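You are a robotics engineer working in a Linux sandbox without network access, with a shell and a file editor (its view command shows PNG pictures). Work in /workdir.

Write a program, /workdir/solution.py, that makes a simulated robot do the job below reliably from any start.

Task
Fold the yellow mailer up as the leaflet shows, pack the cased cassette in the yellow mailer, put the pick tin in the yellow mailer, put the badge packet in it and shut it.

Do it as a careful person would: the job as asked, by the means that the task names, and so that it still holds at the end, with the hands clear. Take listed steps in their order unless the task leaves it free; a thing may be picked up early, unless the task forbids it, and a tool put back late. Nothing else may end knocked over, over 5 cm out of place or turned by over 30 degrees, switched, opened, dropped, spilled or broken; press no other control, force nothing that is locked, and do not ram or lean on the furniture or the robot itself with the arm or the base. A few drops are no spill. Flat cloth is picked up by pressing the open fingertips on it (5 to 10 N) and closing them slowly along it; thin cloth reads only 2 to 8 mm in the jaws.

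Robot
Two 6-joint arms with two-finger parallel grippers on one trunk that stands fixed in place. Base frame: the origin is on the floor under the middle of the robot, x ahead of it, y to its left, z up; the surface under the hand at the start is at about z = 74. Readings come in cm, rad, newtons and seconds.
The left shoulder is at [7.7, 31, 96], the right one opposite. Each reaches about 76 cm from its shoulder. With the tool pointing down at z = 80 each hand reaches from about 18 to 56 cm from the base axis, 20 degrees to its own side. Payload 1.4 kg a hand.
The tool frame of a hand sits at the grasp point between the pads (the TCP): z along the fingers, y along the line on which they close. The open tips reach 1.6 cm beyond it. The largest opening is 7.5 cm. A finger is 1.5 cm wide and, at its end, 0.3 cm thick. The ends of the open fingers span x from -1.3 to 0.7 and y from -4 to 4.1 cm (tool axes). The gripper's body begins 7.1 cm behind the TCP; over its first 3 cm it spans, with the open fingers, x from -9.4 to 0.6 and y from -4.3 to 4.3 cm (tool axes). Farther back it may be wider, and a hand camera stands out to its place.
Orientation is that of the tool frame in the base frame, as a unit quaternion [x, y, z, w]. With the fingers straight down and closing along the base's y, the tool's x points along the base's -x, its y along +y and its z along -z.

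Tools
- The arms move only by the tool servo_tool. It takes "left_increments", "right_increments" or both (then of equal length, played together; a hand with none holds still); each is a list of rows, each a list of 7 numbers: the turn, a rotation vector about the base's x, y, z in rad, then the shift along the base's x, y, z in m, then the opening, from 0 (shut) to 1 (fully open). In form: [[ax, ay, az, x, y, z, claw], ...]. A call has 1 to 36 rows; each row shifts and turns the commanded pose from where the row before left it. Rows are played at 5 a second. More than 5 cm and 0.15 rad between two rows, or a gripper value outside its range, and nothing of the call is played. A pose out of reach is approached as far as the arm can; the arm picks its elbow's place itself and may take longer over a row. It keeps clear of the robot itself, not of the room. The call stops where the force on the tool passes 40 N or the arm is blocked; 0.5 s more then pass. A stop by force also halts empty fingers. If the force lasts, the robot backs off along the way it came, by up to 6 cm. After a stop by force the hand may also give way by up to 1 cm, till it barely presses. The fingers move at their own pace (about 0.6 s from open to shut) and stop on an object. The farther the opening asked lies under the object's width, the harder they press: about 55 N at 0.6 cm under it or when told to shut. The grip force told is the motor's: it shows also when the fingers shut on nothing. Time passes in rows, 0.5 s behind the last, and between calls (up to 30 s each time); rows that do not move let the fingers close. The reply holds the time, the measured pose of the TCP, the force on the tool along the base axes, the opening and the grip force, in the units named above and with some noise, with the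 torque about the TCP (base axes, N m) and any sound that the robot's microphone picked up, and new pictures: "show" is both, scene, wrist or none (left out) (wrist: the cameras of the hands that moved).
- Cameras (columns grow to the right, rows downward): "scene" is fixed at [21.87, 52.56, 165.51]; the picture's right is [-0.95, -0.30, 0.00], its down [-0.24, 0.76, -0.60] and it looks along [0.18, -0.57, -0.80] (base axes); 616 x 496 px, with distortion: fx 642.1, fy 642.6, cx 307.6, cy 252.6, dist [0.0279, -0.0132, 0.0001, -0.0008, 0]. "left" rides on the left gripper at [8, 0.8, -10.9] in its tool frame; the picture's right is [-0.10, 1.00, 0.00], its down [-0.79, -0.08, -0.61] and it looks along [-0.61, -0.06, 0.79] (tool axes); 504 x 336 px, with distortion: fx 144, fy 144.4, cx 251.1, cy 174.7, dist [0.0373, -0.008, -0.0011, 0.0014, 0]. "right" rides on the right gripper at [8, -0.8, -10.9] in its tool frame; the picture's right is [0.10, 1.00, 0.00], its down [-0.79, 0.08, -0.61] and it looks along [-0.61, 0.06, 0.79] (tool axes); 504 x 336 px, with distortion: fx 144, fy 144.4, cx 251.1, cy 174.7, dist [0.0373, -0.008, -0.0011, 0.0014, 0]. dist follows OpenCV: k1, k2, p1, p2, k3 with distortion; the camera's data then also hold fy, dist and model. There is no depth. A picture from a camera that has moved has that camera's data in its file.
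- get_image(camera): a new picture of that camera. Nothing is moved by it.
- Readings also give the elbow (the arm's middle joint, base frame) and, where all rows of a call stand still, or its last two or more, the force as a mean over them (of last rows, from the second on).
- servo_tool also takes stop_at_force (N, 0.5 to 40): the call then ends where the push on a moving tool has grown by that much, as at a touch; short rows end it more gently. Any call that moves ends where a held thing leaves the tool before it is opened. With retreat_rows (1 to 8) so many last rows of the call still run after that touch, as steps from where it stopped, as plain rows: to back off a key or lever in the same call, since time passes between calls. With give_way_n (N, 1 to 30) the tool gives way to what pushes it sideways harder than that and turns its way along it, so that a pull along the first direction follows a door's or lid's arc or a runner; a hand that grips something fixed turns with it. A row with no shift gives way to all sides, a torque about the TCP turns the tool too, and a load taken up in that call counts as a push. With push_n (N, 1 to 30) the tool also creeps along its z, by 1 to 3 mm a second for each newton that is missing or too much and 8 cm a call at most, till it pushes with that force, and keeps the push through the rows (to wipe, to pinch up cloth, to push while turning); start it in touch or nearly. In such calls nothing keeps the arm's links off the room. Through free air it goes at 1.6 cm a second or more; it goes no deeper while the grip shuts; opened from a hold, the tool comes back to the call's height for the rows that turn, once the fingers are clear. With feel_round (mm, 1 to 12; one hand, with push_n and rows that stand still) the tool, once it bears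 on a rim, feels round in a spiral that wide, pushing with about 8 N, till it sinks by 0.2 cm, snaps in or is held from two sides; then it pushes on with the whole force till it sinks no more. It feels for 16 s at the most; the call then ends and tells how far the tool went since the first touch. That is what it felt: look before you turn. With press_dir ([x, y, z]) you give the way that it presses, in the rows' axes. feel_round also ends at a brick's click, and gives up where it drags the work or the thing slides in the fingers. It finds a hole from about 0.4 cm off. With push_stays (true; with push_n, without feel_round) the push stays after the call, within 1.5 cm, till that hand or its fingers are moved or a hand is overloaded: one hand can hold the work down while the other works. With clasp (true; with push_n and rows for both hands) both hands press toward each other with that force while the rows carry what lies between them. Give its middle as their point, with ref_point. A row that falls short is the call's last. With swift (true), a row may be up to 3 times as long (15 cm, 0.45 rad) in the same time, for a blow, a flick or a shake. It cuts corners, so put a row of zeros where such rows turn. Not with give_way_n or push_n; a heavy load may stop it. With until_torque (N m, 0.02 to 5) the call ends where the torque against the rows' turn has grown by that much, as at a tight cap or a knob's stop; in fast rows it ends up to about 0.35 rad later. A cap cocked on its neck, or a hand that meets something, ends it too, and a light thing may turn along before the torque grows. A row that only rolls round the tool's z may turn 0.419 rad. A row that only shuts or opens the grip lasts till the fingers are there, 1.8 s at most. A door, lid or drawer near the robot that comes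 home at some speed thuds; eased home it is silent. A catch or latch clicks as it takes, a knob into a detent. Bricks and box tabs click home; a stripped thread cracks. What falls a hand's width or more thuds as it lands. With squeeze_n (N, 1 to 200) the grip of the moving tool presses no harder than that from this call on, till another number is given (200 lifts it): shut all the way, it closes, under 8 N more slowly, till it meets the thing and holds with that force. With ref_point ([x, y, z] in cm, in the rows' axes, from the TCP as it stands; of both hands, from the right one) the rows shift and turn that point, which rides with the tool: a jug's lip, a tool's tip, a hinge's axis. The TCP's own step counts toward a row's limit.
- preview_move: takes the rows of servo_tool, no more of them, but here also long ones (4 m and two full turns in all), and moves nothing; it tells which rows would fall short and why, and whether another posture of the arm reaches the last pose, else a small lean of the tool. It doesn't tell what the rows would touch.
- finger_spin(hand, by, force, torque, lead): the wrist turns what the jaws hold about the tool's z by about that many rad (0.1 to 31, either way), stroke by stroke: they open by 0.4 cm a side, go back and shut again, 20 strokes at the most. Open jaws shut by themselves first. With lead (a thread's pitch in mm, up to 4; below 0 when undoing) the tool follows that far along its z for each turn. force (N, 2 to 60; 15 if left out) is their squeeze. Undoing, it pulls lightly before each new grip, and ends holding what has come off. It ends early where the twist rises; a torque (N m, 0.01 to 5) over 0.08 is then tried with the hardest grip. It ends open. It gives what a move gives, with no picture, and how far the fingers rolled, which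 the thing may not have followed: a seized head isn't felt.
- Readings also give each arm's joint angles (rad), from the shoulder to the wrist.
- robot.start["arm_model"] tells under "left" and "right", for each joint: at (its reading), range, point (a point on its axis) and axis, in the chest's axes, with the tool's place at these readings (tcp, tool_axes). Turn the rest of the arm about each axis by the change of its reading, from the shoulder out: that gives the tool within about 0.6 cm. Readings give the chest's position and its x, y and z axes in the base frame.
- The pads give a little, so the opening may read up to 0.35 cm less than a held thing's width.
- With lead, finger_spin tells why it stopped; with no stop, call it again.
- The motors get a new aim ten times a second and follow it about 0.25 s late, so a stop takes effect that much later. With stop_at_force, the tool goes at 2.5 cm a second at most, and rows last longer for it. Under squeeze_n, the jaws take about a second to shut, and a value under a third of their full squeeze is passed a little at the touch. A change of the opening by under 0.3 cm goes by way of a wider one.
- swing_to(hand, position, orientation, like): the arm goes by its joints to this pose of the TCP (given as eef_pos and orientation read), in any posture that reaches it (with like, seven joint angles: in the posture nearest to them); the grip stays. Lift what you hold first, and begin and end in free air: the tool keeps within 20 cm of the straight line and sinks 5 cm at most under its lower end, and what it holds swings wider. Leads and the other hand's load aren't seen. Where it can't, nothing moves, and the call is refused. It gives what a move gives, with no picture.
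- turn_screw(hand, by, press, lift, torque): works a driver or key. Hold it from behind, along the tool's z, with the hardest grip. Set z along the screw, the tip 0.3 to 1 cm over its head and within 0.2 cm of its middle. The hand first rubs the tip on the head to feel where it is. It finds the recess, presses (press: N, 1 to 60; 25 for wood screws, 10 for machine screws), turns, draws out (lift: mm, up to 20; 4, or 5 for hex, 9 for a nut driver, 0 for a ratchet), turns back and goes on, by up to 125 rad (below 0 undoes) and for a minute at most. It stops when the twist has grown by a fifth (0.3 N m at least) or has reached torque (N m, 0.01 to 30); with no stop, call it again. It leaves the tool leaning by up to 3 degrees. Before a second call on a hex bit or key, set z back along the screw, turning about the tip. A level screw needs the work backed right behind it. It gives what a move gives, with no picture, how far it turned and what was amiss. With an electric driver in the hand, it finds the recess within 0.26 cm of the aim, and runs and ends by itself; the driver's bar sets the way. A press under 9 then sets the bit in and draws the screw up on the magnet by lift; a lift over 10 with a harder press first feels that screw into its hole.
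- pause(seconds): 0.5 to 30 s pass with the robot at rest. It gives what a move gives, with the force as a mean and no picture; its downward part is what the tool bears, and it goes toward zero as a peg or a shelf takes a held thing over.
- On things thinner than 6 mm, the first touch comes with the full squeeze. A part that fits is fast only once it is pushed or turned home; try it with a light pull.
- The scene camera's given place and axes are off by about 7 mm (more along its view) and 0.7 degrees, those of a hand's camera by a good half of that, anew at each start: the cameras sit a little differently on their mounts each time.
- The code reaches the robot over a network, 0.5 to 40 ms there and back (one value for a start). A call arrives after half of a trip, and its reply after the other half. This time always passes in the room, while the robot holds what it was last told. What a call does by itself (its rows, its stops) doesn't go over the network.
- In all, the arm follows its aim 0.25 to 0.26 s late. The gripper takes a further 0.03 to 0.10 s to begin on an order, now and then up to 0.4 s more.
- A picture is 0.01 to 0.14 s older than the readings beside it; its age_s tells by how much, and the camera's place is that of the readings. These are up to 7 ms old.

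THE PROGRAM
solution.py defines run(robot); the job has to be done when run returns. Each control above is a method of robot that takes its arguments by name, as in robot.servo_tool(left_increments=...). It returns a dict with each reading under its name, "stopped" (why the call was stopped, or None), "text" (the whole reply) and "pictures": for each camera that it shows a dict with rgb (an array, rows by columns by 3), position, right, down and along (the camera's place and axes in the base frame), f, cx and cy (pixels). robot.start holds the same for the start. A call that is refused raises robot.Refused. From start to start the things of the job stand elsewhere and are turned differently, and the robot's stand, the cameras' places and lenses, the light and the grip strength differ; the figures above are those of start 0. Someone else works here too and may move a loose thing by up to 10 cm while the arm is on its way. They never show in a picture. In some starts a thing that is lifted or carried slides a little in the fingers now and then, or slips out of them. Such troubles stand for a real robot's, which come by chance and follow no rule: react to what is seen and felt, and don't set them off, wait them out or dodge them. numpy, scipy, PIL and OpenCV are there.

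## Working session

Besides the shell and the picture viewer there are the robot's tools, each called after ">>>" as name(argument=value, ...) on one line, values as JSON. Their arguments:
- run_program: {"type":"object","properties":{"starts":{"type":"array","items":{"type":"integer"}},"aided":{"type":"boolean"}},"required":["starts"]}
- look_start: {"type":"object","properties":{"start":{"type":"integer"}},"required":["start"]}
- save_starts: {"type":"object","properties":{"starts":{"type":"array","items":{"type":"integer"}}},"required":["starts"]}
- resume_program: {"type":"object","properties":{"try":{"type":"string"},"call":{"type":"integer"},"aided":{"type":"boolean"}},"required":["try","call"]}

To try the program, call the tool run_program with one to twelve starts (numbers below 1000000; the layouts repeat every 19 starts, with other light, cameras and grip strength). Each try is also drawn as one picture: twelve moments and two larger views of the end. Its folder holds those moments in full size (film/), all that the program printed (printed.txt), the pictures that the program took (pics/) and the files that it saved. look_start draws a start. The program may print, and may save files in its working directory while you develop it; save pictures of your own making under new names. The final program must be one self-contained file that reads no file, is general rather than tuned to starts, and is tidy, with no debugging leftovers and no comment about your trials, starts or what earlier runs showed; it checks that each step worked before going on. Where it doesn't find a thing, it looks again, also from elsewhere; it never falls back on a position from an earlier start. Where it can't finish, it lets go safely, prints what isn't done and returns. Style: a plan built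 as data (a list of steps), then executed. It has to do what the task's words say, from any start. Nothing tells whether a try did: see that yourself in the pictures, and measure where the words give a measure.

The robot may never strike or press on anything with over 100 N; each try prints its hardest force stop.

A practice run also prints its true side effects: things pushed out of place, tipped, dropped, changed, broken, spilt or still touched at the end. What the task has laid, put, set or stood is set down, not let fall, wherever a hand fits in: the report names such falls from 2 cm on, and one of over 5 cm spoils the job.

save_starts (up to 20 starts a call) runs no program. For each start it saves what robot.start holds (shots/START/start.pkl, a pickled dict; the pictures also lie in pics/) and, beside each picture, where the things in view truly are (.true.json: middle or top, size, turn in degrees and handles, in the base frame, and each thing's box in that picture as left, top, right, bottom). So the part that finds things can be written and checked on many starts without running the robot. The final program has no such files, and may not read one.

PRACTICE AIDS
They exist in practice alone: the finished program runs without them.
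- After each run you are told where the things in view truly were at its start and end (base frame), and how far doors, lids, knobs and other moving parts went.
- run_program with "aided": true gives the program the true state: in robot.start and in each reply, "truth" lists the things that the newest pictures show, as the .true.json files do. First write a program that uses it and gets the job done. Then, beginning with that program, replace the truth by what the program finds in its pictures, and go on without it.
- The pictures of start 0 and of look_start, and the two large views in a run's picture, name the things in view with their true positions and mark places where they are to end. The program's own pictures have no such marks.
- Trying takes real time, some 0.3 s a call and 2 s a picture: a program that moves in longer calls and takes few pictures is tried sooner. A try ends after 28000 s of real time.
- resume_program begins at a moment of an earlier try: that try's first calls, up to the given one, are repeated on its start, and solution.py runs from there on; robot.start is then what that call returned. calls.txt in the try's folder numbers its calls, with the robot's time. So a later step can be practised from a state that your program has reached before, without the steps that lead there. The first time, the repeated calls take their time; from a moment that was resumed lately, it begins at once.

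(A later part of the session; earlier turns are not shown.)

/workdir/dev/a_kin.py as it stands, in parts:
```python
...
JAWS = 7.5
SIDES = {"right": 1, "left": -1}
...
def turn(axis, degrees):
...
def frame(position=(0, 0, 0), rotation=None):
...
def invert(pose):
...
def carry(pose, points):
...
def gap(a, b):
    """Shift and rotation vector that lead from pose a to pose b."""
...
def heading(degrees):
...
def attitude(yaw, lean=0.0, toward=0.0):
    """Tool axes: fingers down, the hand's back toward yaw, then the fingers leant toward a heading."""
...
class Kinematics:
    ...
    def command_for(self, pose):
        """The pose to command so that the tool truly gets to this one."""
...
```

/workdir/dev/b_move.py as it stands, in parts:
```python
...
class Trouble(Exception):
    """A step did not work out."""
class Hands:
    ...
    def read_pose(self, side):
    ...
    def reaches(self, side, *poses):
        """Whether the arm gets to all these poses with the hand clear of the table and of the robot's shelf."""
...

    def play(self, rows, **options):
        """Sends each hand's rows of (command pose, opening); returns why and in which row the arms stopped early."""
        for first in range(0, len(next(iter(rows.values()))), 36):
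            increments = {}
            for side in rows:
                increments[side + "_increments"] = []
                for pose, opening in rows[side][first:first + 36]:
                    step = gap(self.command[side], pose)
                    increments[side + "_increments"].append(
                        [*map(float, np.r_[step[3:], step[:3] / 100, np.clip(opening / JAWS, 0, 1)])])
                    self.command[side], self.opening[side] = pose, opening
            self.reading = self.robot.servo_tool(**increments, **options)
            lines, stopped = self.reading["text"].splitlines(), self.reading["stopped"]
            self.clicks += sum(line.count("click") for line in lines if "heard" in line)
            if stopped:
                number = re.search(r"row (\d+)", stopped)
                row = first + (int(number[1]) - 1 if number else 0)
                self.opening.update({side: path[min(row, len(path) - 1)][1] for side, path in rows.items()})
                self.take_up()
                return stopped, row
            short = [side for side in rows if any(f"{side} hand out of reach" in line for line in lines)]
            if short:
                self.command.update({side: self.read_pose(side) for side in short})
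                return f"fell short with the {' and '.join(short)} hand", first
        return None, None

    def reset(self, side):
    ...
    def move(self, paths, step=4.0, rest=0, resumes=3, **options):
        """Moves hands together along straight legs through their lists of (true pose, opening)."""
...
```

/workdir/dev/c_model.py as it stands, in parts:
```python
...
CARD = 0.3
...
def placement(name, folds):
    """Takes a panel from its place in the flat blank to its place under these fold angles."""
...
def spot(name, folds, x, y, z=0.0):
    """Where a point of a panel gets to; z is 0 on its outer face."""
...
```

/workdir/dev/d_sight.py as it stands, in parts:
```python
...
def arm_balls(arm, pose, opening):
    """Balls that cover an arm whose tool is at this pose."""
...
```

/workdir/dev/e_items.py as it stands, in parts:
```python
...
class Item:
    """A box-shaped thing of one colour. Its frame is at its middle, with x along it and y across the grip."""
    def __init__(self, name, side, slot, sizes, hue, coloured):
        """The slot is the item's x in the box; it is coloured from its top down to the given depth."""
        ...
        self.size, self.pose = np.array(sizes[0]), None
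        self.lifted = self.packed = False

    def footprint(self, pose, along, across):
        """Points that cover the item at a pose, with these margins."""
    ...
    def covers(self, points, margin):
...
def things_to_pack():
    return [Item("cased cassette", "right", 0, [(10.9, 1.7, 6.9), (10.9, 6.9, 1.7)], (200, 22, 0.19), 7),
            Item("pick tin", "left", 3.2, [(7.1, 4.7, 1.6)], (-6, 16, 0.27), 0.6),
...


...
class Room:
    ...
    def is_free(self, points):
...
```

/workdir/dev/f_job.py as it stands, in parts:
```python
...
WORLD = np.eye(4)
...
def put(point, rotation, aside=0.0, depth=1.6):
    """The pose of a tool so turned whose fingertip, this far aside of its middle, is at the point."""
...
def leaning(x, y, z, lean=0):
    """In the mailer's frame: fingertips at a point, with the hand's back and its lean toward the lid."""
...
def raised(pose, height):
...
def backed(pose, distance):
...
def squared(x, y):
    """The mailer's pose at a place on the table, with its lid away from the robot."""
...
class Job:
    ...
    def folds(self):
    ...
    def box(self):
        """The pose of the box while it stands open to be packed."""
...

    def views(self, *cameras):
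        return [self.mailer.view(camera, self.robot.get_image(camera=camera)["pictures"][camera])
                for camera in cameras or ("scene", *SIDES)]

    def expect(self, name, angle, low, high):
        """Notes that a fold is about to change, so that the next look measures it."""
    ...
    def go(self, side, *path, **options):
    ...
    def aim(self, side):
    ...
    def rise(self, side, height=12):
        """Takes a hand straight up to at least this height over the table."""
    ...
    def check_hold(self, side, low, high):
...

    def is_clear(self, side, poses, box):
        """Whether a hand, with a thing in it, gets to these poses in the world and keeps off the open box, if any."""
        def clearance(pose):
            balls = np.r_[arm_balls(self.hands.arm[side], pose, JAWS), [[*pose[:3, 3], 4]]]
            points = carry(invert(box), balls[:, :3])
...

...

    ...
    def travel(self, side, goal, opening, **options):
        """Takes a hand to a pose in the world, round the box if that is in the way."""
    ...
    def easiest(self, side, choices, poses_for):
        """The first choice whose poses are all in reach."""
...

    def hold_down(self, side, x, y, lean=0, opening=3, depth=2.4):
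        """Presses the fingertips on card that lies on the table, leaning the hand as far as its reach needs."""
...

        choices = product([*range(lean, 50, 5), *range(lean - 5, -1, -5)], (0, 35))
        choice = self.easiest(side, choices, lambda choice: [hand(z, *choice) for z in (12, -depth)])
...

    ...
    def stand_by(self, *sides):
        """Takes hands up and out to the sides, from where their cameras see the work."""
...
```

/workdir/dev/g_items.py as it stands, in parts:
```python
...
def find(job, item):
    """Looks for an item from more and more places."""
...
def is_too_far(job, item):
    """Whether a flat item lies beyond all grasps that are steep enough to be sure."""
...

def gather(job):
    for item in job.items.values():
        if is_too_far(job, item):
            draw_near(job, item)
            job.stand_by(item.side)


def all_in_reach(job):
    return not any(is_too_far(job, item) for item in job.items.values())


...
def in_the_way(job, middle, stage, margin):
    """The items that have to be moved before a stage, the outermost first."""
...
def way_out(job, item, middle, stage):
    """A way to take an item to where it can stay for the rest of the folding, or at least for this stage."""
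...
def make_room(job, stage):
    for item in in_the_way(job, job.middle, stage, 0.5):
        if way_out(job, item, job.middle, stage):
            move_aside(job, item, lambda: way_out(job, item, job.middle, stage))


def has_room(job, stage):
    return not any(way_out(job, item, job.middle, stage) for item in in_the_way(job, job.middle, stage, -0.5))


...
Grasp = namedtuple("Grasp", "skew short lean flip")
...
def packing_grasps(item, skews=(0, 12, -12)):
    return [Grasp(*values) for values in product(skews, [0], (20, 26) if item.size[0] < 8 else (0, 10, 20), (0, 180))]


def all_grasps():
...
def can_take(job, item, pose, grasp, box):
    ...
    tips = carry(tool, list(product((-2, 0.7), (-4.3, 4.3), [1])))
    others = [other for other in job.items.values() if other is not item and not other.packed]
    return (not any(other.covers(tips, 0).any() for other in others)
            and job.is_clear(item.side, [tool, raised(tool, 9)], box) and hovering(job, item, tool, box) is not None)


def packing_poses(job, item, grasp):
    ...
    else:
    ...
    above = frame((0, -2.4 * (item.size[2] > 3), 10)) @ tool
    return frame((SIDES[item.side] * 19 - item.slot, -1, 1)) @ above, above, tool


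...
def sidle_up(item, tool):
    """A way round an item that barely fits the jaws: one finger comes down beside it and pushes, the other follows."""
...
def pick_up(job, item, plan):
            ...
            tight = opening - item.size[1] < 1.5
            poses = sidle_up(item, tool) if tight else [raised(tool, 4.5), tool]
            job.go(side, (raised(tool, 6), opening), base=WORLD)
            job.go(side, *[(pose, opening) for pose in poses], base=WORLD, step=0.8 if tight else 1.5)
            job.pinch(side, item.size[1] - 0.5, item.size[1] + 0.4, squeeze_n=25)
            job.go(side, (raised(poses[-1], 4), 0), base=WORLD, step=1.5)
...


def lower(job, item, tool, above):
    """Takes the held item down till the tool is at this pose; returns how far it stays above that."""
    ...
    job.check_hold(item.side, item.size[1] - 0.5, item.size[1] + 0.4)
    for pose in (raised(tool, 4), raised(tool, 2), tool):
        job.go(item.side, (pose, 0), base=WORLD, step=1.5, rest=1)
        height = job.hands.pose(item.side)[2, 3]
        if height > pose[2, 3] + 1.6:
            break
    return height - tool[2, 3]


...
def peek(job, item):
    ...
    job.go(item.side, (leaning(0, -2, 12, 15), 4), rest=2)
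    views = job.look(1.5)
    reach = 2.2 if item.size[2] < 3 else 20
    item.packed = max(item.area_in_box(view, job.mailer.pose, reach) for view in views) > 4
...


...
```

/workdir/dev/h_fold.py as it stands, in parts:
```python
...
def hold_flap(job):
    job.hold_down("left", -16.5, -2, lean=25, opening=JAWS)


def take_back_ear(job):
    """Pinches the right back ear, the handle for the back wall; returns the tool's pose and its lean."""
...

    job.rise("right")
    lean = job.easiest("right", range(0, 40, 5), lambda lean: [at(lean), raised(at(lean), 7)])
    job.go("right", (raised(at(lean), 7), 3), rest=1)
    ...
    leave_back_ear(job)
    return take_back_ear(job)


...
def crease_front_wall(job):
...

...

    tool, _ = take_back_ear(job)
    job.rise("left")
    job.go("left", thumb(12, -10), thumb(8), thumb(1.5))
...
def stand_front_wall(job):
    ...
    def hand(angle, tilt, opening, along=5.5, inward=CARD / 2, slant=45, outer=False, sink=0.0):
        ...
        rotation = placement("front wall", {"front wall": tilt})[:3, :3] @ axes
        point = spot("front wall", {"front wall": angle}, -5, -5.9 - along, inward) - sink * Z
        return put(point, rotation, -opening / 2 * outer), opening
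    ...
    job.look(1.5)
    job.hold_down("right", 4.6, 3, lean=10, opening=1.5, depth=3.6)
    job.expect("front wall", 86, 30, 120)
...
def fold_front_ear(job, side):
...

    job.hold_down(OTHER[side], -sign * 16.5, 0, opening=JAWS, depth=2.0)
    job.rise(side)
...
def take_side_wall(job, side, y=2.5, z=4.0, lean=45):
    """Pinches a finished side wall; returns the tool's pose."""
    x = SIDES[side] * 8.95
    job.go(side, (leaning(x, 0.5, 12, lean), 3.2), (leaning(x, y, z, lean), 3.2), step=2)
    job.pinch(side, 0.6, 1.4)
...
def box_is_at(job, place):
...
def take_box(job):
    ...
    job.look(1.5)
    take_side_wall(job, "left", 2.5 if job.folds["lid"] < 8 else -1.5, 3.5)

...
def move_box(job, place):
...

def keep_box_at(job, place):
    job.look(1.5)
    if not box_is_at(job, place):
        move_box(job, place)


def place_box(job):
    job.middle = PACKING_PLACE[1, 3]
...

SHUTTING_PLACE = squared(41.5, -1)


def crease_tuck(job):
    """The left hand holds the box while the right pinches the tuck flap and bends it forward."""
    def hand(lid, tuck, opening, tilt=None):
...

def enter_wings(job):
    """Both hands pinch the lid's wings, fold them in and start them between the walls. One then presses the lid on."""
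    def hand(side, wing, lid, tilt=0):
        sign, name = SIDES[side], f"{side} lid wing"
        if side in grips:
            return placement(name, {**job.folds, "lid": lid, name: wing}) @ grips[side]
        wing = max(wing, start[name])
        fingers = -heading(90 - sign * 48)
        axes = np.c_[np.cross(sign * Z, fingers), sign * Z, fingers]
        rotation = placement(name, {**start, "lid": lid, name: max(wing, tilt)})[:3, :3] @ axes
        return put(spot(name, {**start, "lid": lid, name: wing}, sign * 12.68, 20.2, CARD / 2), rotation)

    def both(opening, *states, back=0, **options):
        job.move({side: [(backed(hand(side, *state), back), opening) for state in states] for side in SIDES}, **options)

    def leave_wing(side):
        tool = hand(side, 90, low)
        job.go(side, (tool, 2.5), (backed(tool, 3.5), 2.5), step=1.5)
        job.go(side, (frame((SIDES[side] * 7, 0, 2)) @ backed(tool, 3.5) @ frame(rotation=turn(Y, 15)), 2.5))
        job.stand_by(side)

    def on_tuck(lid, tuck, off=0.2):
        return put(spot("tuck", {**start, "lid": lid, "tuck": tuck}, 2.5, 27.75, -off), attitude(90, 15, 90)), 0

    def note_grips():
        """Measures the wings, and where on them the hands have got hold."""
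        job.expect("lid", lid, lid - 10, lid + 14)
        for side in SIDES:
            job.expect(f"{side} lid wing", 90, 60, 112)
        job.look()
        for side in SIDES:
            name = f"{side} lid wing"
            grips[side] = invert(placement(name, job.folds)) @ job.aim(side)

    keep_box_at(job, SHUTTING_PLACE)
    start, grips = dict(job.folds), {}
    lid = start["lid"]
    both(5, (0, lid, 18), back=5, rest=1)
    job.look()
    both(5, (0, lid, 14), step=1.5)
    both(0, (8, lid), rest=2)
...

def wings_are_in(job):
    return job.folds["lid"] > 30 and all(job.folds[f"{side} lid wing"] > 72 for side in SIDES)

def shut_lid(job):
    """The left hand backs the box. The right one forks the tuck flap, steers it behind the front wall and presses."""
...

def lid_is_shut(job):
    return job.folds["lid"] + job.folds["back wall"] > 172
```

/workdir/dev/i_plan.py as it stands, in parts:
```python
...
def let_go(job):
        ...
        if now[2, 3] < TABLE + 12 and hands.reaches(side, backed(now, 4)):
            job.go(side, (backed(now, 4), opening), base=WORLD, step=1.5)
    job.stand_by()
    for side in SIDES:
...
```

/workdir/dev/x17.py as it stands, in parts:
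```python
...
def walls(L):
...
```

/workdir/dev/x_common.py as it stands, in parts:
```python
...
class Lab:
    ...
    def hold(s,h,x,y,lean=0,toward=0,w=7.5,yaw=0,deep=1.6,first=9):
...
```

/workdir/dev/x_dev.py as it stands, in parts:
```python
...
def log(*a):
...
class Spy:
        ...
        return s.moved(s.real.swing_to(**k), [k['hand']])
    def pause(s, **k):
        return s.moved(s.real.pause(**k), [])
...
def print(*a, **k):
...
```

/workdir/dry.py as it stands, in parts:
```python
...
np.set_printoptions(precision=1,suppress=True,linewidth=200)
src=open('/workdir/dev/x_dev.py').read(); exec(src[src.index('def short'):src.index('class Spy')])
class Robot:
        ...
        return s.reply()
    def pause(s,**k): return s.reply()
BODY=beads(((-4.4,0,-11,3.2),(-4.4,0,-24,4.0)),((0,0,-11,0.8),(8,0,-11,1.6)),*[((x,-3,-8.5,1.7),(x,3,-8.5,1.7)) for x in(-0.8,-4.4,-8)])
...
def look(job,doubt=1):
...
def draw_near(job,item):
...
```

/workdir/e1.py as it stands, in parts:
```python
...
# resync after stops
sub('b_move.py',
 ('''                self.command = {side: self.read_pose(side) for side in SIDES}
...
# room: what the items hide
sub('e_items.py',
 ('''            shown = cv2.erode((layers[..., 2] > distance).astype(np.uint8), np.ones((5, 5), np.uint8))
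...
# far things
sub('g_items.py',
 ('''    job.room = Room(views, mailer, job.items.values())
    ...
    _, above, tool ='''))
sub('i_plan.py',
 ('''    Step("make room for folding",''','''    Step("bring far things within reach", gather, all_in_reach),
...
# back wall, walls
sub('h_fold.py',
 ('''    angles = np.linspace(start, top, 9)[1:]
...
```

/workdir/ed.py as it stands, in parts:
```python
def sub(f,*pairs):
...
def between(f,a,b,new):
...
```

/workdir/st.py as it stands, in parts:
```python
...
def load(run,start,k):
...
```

```bash
cd /workdir && cp -r dev /tmp/dev_077 && cat > e2.py <<'E'
from ed import *
sub('b_move.py',
('''            short = [side for side in rows if any(f"{side} hand out of reach" in line for line in lines)]
            if short:
                self.command.update({side: self.read_pose(side) for side in short})
                return f"fell short with the {' and '.join(short)} hand", first
        return None, None
''','''            for side in rows:
                miss = np.linalg.norm(gap(self.read_pose(side), self.command[side]) * (1, 1, 1, 12, 12, 12))
                if miss > 3 and any(f"{side} hand out of reach" in line for line in lines):
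                    return f"fell short with the {side} hand", first
        return None, None

    def gets_to(self, side, pose):
        """Whether the robot would take a hand to a true pose, with the other hand where it is."""
        row = self.row(self.command[side], self.arm[side].command_for(pose), self.opening[side])
        return "fall short" not in self.robot.preview_move(**{side + "_increments": [row]})["text"]
'''),
('''                    step = gap(self.command[side], pose)
                    increments[side + "_increments"].append(
                        [*map(float, np.r_[step[3:], step[:3] / 100, np.clip(opening / JAWS, 0, 1)])])
''','''                    increments[side + "_increments"].append(self.row(self.command[side], pose, opening))
'''),
('''    def play(self, rows, **options):''','''    @staticmethod
    def row(start, end, opening):
        step = gap(start, end)
        return [*map(float, np.r_[step[3:], step[:3] / 100, np.clip(opening / JAWS, 0, 1)])]

    def play(self, rows, **options):'''))
sub('i_plan.py',
('''            job.go(side, (backed(now, 4), opening), base=WORLD, step=1.5)
''','''            with suppress(Trouble):
                job.go(side, (backed(now, 4), opening), base=WORLD, step=1.5)
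'''))
sub('f_job.py',
('def is_clear(self, side, poses, box):','def is_clear(self, side, poses, box, opening=JAWS):'),
('arm_balls(self.hands.arm[side], pose, JAWS), [[*pose[:3, 3], 4]]]','arm_balls(self.hands.arm[side], pose, opening), [[*pose[:3, 3], min(4, opening)]]]'),
('def hold_down(self, side, x, y, lean=0, opening=3, depth=2.4):','def hold_down(self, side, x, y, lean, opening, depth, asides=(0, 35)):'),
('*range(lean - 5, -1, -5)], (0, 35))','*range(lean - 5, -1, -5)], asides)'))
sub('e_items.py',
('self.lifted = self.packed = False','self.stuck = self.lifted = self.packed = False'),
('Item("cased cassette", "right", 0,','Item("cased cassette", "right", -1.5,'))
sub('h_fold.py',
('job.hold_down("left", -16.5, -2, lean=25, opening=JAWS)','job.hold_down("left", -16.5, -2, lean=25, opening=JAWS, depth=1.7)'),
('-sign * 16.5, 0, opening=JAWS, depth=2.0)','-sign * 16.5, 0, lean=0, opening=JAWS, depth=2.0)'),
('def take_back_ear(job):','def take_back_ear(job, least_lean=0):'),
('job.easiest("right", range(0, 40, 5), lambda lean','job.easiest("right", np.arange(least_lean, 40, 5), lambda lean'),
('    return take_back_ear(job)\n','    return take_back_ear(job, least_lean)\n'),
('''    tool, _ = take_back_ear(job)
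    job.rise("left", 9)''','''    tool, _ = take_back_ear(job, np.clip(job.folds["back wall"] - 36, 0, 30))      # leaves room for the left hand
    job.rise("left", 9)'''),
('{"front wall": angle}, -5, -5.9 - along, inward)','{"front wall": angle}, -6, -5.9 - along, inward)'),
('job.hold_down("right", 4.6, 3, lean=10, opening=1.5, depth=3.6)','job.hold_down("right", 4.6, 3, lean=10, opening=1.5, depth=3.6, asides=[35])'),
('(leaning(x, 0.5, 12, lean), 3.2)','(leaning(x, y - 2, 12, lean), 3.2)'),
('take_side_wall(job, "left", 2.5 if job.folds["lid"] < 8 else -1.5, 3.5)','take_side_wall(job, "left", *((2.5, 3.5) if job.folds["lid"] < 8 else (-2.2, 5)))'),
('''def keep_box_at(job, place):
    job.look(1.5)
    if not box_is_at(job, place):
        move_box(job, place)


''',''),
('''    job.look(1.5)
    take_side_wall(job, "left", *''','''    job.look(1.5)
    take_side_wall(job, "left", *'''))
between('h_fold.py','def enter_wings(job):','def wings_are_in','''def enter_wings(job):
    """Both hands pinch the lid's wings, fold them in and start them between the walls. One then presses the lid on."""
    def hand(side, wing, lid, tilt=0):
        sign, name = SIDES[side], f"{side} lid wing"
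        if side in grips:
            return placement(name, {**job.folds, "lid": lid, name: wing}) @ grips[side]
        wing = max(wing, start[name])
        fingers = -heading(90 - sign * 48)
        axes = np.c_[np.cross(sign * Z, fingers), sign * Z, fingers]
        rotation = placement(name, {**start, "lid": lid, name: max(wing, tilt)})[:3, :3] @ axes
        return put(spot(name, {**start, "lid": lid, name: wing}, *WING_PINCH[side], CARD / 2), rotation)

    def both(opening, *states, back=0, **options):
        job.move({side: [(backed(hand(side, *state), back), opening) for state in states] for side in SIDES}, **options)

    def way_off(side, lid):
        clear = backed(hand(side, 90, lid), 3.5)
        return [hand(side, 90, lid), clear, frame((SIDES[side] * 7, 0, 2)) @ clear @ frame(rotation=turn(Y, 15))]

    def leave_wing(side):
        job.go(side, *[(pose, 2.5) for pose in way_off(side, low)], step=2)
        job.stand_by(side)

    def on_tuck(lid, tuck, off=0.2):
        return put(spot("tuck", {**start, "lid": lid, "tuck": tuck}, 2.5, 27.75, -off), attitude(90, 15, 90)), 0

    def measure_wings():
        """Measures the wings, and notes where on them the hands have got hold."""
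        job.expect("lid", half, half - 14, half + 10)
        for side in SIDES:
            job.expect(f"{side} lid wing", 91, 60, 112)
        job.look()
        for side in SIDES:
            grips[side] = invert(placement(f"{side} lid wing", job.folds)) @ job.aim(side)
        return {side: job.folds[f"{side} lid wing"] for side in SIDES}

    job.look(1.5)
    if not box_is_at(job, SHUTTING_PLACE):
        move_box(job, SHUTTING_PLACE)
    start, grips = dict(job.folds), {}
    lid, half = start["lid"], max(start["lid"], 102 - start["back wall"])
    both(5, (0, lid, 18), back=5, rest=1)
    job.look()
    both(5, (0, lid, 14), step=1.5)
    both(0, (8, lid), rest=2)
    for side in SIDES:
        job.check_hold(side, 0.1, 0.6)
    both(0, *[(wing, lid) for wing in (15, 30, 45, 60, 72, 84)], (90, (lid + half) / 2), (95, half), step=1.5, rest=2)
    wings = measure_wings()
    for _ in range(2):
        if min(wings.values()) < 89:
            for side in sorted(SIDES, key=wings.get, reverse=True):
                poses = [hand(side, wing, job.folds["lid"]) for wing in (95, 92, 90)]
                free = next((pose for pose in poses if job.hands.gets_to(side, job.mailer.pose @ pose)), job.aim(side))
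                job.go(side, (free, 0), step=1, rest=2)
            wings = measure_wings()
    low = min(job.easiest(side, np.arange(120, 109, -2) - start["back wall"], lambda angle: way_off(side, angle))
              for side in SIDES)
    job.move({side: [(hand(side, min(95, wings[side] + 3), angle), 0) for angle in np.linspace(job.folds["lid"], low, 4)[1:]]
              for side in SIDES}, step=0.7, rest=2)
    job.folds["lid"] = low
    leave_wing("right")
    job.go("right", (leaning(18, -4, 24, 20), 0), on_tuck(low, start["tuck"], 4))
    job.go("right", on_tuck(low, start["tuck"] + 6), step=1)
    leave_wing("left")
    job.go("right", *[on_tuck(angle, 44 + angle / 4) for angle in np.linspace(low, 72, 9)[1:]], step=0.8, rest=5)
    job.go("right", (raised(job.aim("right"), 9), 0), step=1.5)
    job.stand_by()
    job.expect("lid", 42, 0, 70)
    job.expect("tuck", 45, 20, 80)
    for side in SIDES:
        job.expect(f"{side} lid wing", 86, 35, 95)
    job.look(1.5)


''')
sub('h_fold.py',
('SHUTTING_PLACE = squared(41.5, -1)\n','''SHUTTING_PLACE = squared(41.5, -1)

# Where the hands pinch the wings, in the flat blank: at different heights, so that they pass each other.
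WING_PINCH = {"right": (13.3, 20.7), "left": (-12.7, 18.4)}
'''))
between('h_fold.py','def shut_lid(job):','def lid_is_shut','''def fork_pose(y, z, lean, opening=JAWS, finger=1):
    """The right hand, opening toward the lid, with the tip of its front (1) or rear (-1) finger at a place."""
    rotation = turn(X, lean) @ turn(Y, 20) @ attitude(180)
    return frame((0, y, z) - rotation @ [0.7, finger * opening / 2, 1.6], rotation)


def lift_lid(job):
    """Raises the lid by the edge of the tuck flap, till that flap can swing in over the front wall."""
    def under(lid, ahead=1.3):
        _, y, z = spot("tuck", {**job.folds, "lid": lid}, 0, 31.55)
        return fork_pose(y + ahead, z - 1.9, 42), JAWS

    lid = job.folds["lid"]
    job.go("right", (raised(under(lid, -2)[0], 10), JAWS), under(lid, -2), step=3)
    job.go("right", *[under(angle) for angle in np.linspace(lid, 36, 6)], under(36, -3), step=1)
    job.go("right", (raised(job.aim("right"), 7), JAWS))
    job.stand_by("right")
    job.expect("lid", 45, 10, 90)
    job.expect("tuck", 45, 20, 80)
    job.look(1.5)


def shut_lid(job):
    """The left hand backs the box. The right one forks the tuck flap, steers it behind the front wall and presses."""
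    def prop(x, y, z):
        return put((x, y, z), attitude(0, 54, 0)), 5.5

    def fork(y, z, lean, opening=JAWS, finger=1, step=0.6):
        pose = fork_pose(y, z, lean, opening, finger)
        job.go("right", (frame(bias) @ pose, opening), step=step)
        reached = carry(invert(job.mailer.pose) @ job.hands.pose("right") @ invert(pose), (0, y, z))
        bias[1:] = np.clip(bias + 0.7 * ((0, y, z) - reached), -2.5, 2.5)[1:]

    bias = np.zeros(3)
    job.look(1.5)
    if job.folds["lid"] + job.folds["back wall"] > 141:
        lift_lid(job)
    job.go("left", prop(-15, 9, 11), prop(-13, 11.2, 6), prop(3, 11.2, 5))
    job.go("left", prop(3, 9.2, 5), step=0.7)
    fork(-6, 21, 15, step=4)
    job.look(1.5)
    fork(-6, 15.8, 15, step=1)
    for y, z in ((-6.1, 14), (-5.5, 12.3), (-4.3, 11.2), (-4.1, 10.8)):
        fork(y, z, 18)
    for values in ((-4.1, 10.4, 22, 5.6), (-4.2, 9.4, 27, 5.3), (-4.4, 8.4, 32, 5.2), (-4.7, 8.3, 22, 5.3), (-5, 8.3, 12, 5.5)):
        fork(*values)
    bias[1] = 0
    for values in ((0.2, 9.3, 7, 6.3), (-0.2, 8.8, 2), (-0.6, 8, 0), (-0.6, 6.8, 0)):
        fork(*values, finger=-1)
    job.expect("lid", 95, 10, 100)
    job.expect("tuck", 84, 30, 100)
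    job.go("right", (raised(job.aim("right"), 10), JAWS), step=1)
    job.go("left", prop(3, 11.2, 5), prop(-14, 11.2, 7))
    job.stand_by()
    job.look(1.5)


''')
sub('g_items.py',
('''def gather(job):
    for item in job.items.values():
        if is_too_far(job, item):
            draw_near(job, item)
            job.stand_by(item.side)


def all_in_reach(job):
    return not any(is_too_far(job, item) for item in job.items.values())
''','''def is_hemmed_in(job, item):
    """Whether the fingers cannot get down round a flat item."""
    return item.size[2] < 3 and (item.stuck or not any(can_take(job, item, item.pose, grasp, job.box)
                                                       for grasp in all_grasps()))


def draw_clear(job, item):
    """Presses the shut fingers on a flat item and slides it to the nearest open place."""
    def hand(pose, z, lean):
        x, y, _ = item.pose[:3, 3] - job.hands.arm[side].points[0]
        azimuth = np.degrees(np.arctan2(y, x))
        return put(pose[:3, 3] + (item.size[2] / 2 + z) * Z, attitude(azimuth, lean, azimuth))

    def way_to(shift, lean):
        beyond = frame(1.2 * shift) @ item.pose
        return [hand(item.pose, 7, lean), hand(item.pose, -1.2, lean), hand(beyond, -1.2, lean), hand(beyond, 7, lean)]

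    def is_open(place):
        around = item.footprint(place, 1, 3)
        return (job.room.is_free(around).all() and not any(other.covers(around, 0).any() for other in job.loose(item))
                and (job.packing or not job.mailer.covers(carry(invert(job.mailer.pose), item.footprint(place, 0, 0))).any())
                and any(can_take(job, item, place, grasp, job.box) for grasp in all_grasps()[:6]))

    side = item.side
    shifts = [distance * heading(angle) for distance in range(3, 14, 2) for angle in range(0, 360, 30)]
    ways = (way_to(shift, lean) for shift in shifts if is_open(frame(shift) @ item.pose) for lean in (25, 40, 0))
    way = next((way for way in ways if job.is_clear(side, way, job.box, 0)), None)
    if way is None:
        raise Trouble(f"there is no room round the {item.name}")
    above, pressed, *rest = way
    job.travel(side, above, 0, rest=1)
    if descend(job, side, [raised(pressed, 4.5), raised(pressed, 2.2), pressed], 0) < 2.2:
        job.go(side, *[(pose, 0) for pose in rest], base=WORLD, step=1)
    item.stuck = False
    job.stand_by(side)
    find(job, item)


def free_up(job, item):
    """Slides a flat item to where it can be picked up, if it cannot be where it lies."""
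    if is_too_far(job, item):
        draw_near(job, item)
        job.stand_by(item.side)
    elif is_hemmed_in(job, item):
        draw_clear(job, item)


def gather(job):
    for item in job.items.values():
        free_up(job, item)


def all_in_reach(job):
    return not any(is_too_far(job, item) or is_hemmed_in(job, item) for item in job.items.values())
'''),
('''    for item in in_the_way(job, job.middle, stage, 0.5):
        if way_out(job, item, job.middle, stage):''','''    for item in in_the_way(job, job.middle, stage, 0.5):
        free_up(job, item)
        if way_out(job, item, job.middle, stage):'''),
('''    return not any(way_out(job, item, job.middle, stage) for item in in_the_way(job, job.middle, stage, -0.5))''',
'''    return not any(is_hemmed_in(job, item) or way_out(job, item, job.middle, stage)
                   for item in in_the_way(job, job.middle, stage, -0.5))'''),
('''    return [Grasp(*values) for values in product(skews, [0], (20, 26) if item.size[0] < 8 else (0, 10, 20), (0, 180))]''',
'''    """The grasps with which the wrist passes the upright lid."""
    leans = (20, 26) if item.size[0] < 8 else (0, 10) if item.size[2] > 3 else [0]
    return [Grasp(*values) for values in product(skews, [0], leans, (0, 180))]'''),
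('''    others = [other for other in job.items.values() if other is not item and not other.packed]
    return (not any(other.covers(tips, 0).any() for other in others)
''','''    return ((item.size[2] > 3 or job.room.is_free(item.footprint(pose, -2, 1.3)).all())
            and not any(other.covers(tips, 0).any() for other in job.loose(item))
'''),
('frame((SIDES[item.side] * 19 - item.slot, -1, 1))','frame((SIDES[item.side] * 19 - item.slot, -2, 1))'),
('''            poses = sidle_up(item, tool) if tight else [raised(tool, 4.5), tool]
            job.go(side, (raised(tool, 6), opening), base=WORLD)
            job.go(side, *[(pose, opening) for pose in poses], base=WORLD, step=0.8 if tight else 1.5)
''','''            poses = sidle_up(item, tool) if tight else [raised(tool, 4), raised(tool, 2), tool]
            job.go(side, (raised(tool, 6), opening), base=WORLD)
            if descend(job, side, poses, opening, 0.8 if tight else 1.5) > 1.4:
                item.stuck = True
                raise Trouble(f"the fingers do not get down beside the {item.name}")
'''),
('''def lower(job, item, tool, above):''','''def descend(job, side, poses, opening, step=1.5):
    """Takes a hand down through poses as long as nothing holds it up; returns how far it stays above the last."""
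    for pose in poses:
        job.go(side, (pose, opening), base=WORLD, step=step, rest=1)
        height = job.hands.pose(side)[2, 3]
        if height > pose[2, 3] + 1.6:
            break
    return height - poses[-1][2, 3]


def lower(job, item, tool, above):'''),
('''    for pose in (raised(tool, 4), raised(tool, 2), tool):
        job.go(item.side, (pose, 0), base=WORLD, step=1.5, rest=1)
        height = job.hands.pose(item.side)[2, 3]
        if height > pose[2, 3] + 1.6:
            break
    return height - tool[2, 3]
''','''    return descend(job, item.side, [raised(tool, 4), raised(tool, 2), tool], 0)
'''),
('''    others = [other for other in job.items.values() if other is not item and not other.packed]
    spots =''','''    spots ='''),
('for other in others)\n                    and not is_barred','for other in job.loose(item))\n                    and not is_barred'),
('''    if is_too_far(job, item):
        draw_near(job, item)
    if way_in''','''    free_up(job, item)
    if way_in'''))
sub('f_job.py',
('''    def views(self, *cameras):''','''    def loose(self, but):
        """The items still on the table, but for one."""
        return [item for item in self.items.values() if item is not but and not item.packed]

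    def views(self, *cameras):'''))
sub('x_dev.py',
('''    def pause(s, **k):''','''    def preview_move(s, **k):
        r = s.real.preview_move(**k); s.calls += 1; log('   preview', r['text'][:110]); return r
    def pause(s, **k):'''))
E
python3 e2.py && sed -i 's/^    def pause(s,\*\*k): return s.reply()/&\n    def preview_move(s,**k): return {"text":"ok"}/' dry.py && ./mk.sh dev && cat > t43.py <<'E'
exec(open('st.py').read())
job=load('077',92,23)
for x in (38,40,42,44):
  for y in (-4,-1,2):
    out=''
    for yaw in (-8,0,8):
        job.mailer.pose=squared(x,y)@frame(rotation=turn(Z,yaw))
        lift=[]
        for lid in (60,75,36):
            _,yy,zz=spot('tuck',{**job.folds,'lid':lid,'tuck':50},0,31.55)
            lift+=[raised(fork_pose(yy+a,zz-1.9,42),r) for a in (1.3,-3) for r in (0,7)]
        fk=[fork_pose(-6,21,15),fork_pose(-4.4,8.4,32,5.2),fork_pose(-.6,5.8,0,7.5,-1)]
        pr=[put(p,attitude(0,54,0)) for p in ((-15,9,11),(-13,11.2,6),(3,11.2,5))]
        out+=' '+''.join('.' if job.reaches('right',p) else 'X' for p in lift)+'|'+''.join('.' if job.reaches('right',p) else 'X' for p in fk)+'|'+''.join('.' if job.reaches('left',p) else 'X' for p in pr)
    print(x,y,out)
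E
python3 t43.py
```

```text
38 -4  ......X.....|...|... ......X.....|...|... ............|...|...
38 -1  ......X.....|...|... ......X.....|...|... ............|...|...
38 2  ......X.....|...|... ......X.....|...|... ............|...|...
40 -4  ............|...|... ............|...|... ............|...|...
40 -1  ............|...|... ............|...|... ............|...|...
40 2  ............|...|... ............|...|... ............|...|...
42 -4  ............|...|... ............|...|... ............|...|...
42 -1  ............|...|... ............|...|... ............|...|...
42 2  ............|...|... ............|...|... ............|...|...
44 -4  ............|...|.XX ............|...|... ............|...|...
44 -1  ............|...|.X. ............|...|... ............|...|...
44 2  ............|...|.X. ............|...|... ............|...|...
```

```bash
cd /workdir && ls && cat dr.sh && cat mk.sh && wc -l dev/*.py
```

```text
__pycache__
cal.pkl
cal0.py
cal1.py
cal2.pkl
cal2.py
cal3.py
cal4.py
d1.txt
d2.txt
dev
dr.sh
dry.py
ds.py
e1.py
e2.py
ed.py
fit0.py
kp.py
last.sh
lg.sh
mk.sh
mont.py
o1.txt
o2.txt
off.py
pics
reach.py
rl.py
runs
shots
solution.py
st.py
start0
t1.py
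t10.py
t11.py
t12.py
t13.py
t14.py
t2.py
t20.py
t21.py
t22.py
t23.py
t24.py
t25.py
t26.py
t27.py
t3.py
t30.py
t31.py
t32.py
t33.py
t4.py
t40.py
t41.py
t42.py
t43.py
t5.py
t6.py
t7.py
t8.py
t9.py
tmpl.py
util.py
v
v.png
vt.py
w.sh
#!/bin/bash
cd /workdir; python3 dry.py 0 2 4 6 8 10 12 14 16 18 > /tmp/d1.txt 2>&1 & python3 dry.py 1 3 5 7 9 11 13 15 17 > /tmp/d2.txt 2>&1; wait
cat /tmp/d1.txt /tmp/d2.txt | sed -E 's/\.( |\])/\1/g; s/\[ /[/g; s/  +/ /g; s/ lean 0//g' | sort -n | cut -c1-300
#!/bin/bash
# mk.sh            : final program
# mk.sh dev [RUN STEP] [STOP]: with the recorder; RUN STEP resumes before that step
cd /workdir
cat dev/[a-i]_*.py > solution.py
if [ "$1" = dev ]; then
python3 - "$@" >> solution.py <<'P'
import sys,pickle,glob,base64,os
a=sys.argv[2:]
print('\nSTOP=',int(os.environ.get('STOP',99)))
if a:
    f=glob.glob(f'runs/{a[0]}*/states.pkl')[0]; s=pickle.load(open(f,'rb'))[int(a[1])]
    print('STATE=',repr(base64.b64encode(pickle.dumps(s,2)).decode())); print(f.split('/')[1],'call',s['call'],file=sys.stderr)
else: print('STATE=None')
P
cat dev/x_dev.py >> solution.py
fi
python3 -m py_compile solution.py
   181 dev/a_kin.py
   133 dev/b_move.py
    52 dev/c_model.py
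   331 dev/d_sight.py
   166 dev/e_items.py
   187 dev/f_job.py
   440 dev/g_items.py
   577 dev/h_fold.py
    95 dev/i_plan.py
    30 dev/x0.py
    21 dev/x1.py
    47 dev/x10.py
    74 dev/x11.py
    25 dev/x12.py
   109 dev/x13.py
   107 dev/x14.py
   112 dev/x15.py
   204 dev/x16.py
   210 dev/x17.py
   213 dev/x17_ok.py
    22 dev/x2.py
    21 dev/x3.py
    23 dev/x4.py
    47 dev/x5.py
    38 dev/x6.py
    26 dev/x7.py
    20 dev/x8.py
    40 dev/x9.py
     1 dev/x_cal.py
   111 dev/x_common.py
   138 dev/x_dev.py
    23 dev/x_prev.py
     1 dev/x_state.py
  3825 total
```

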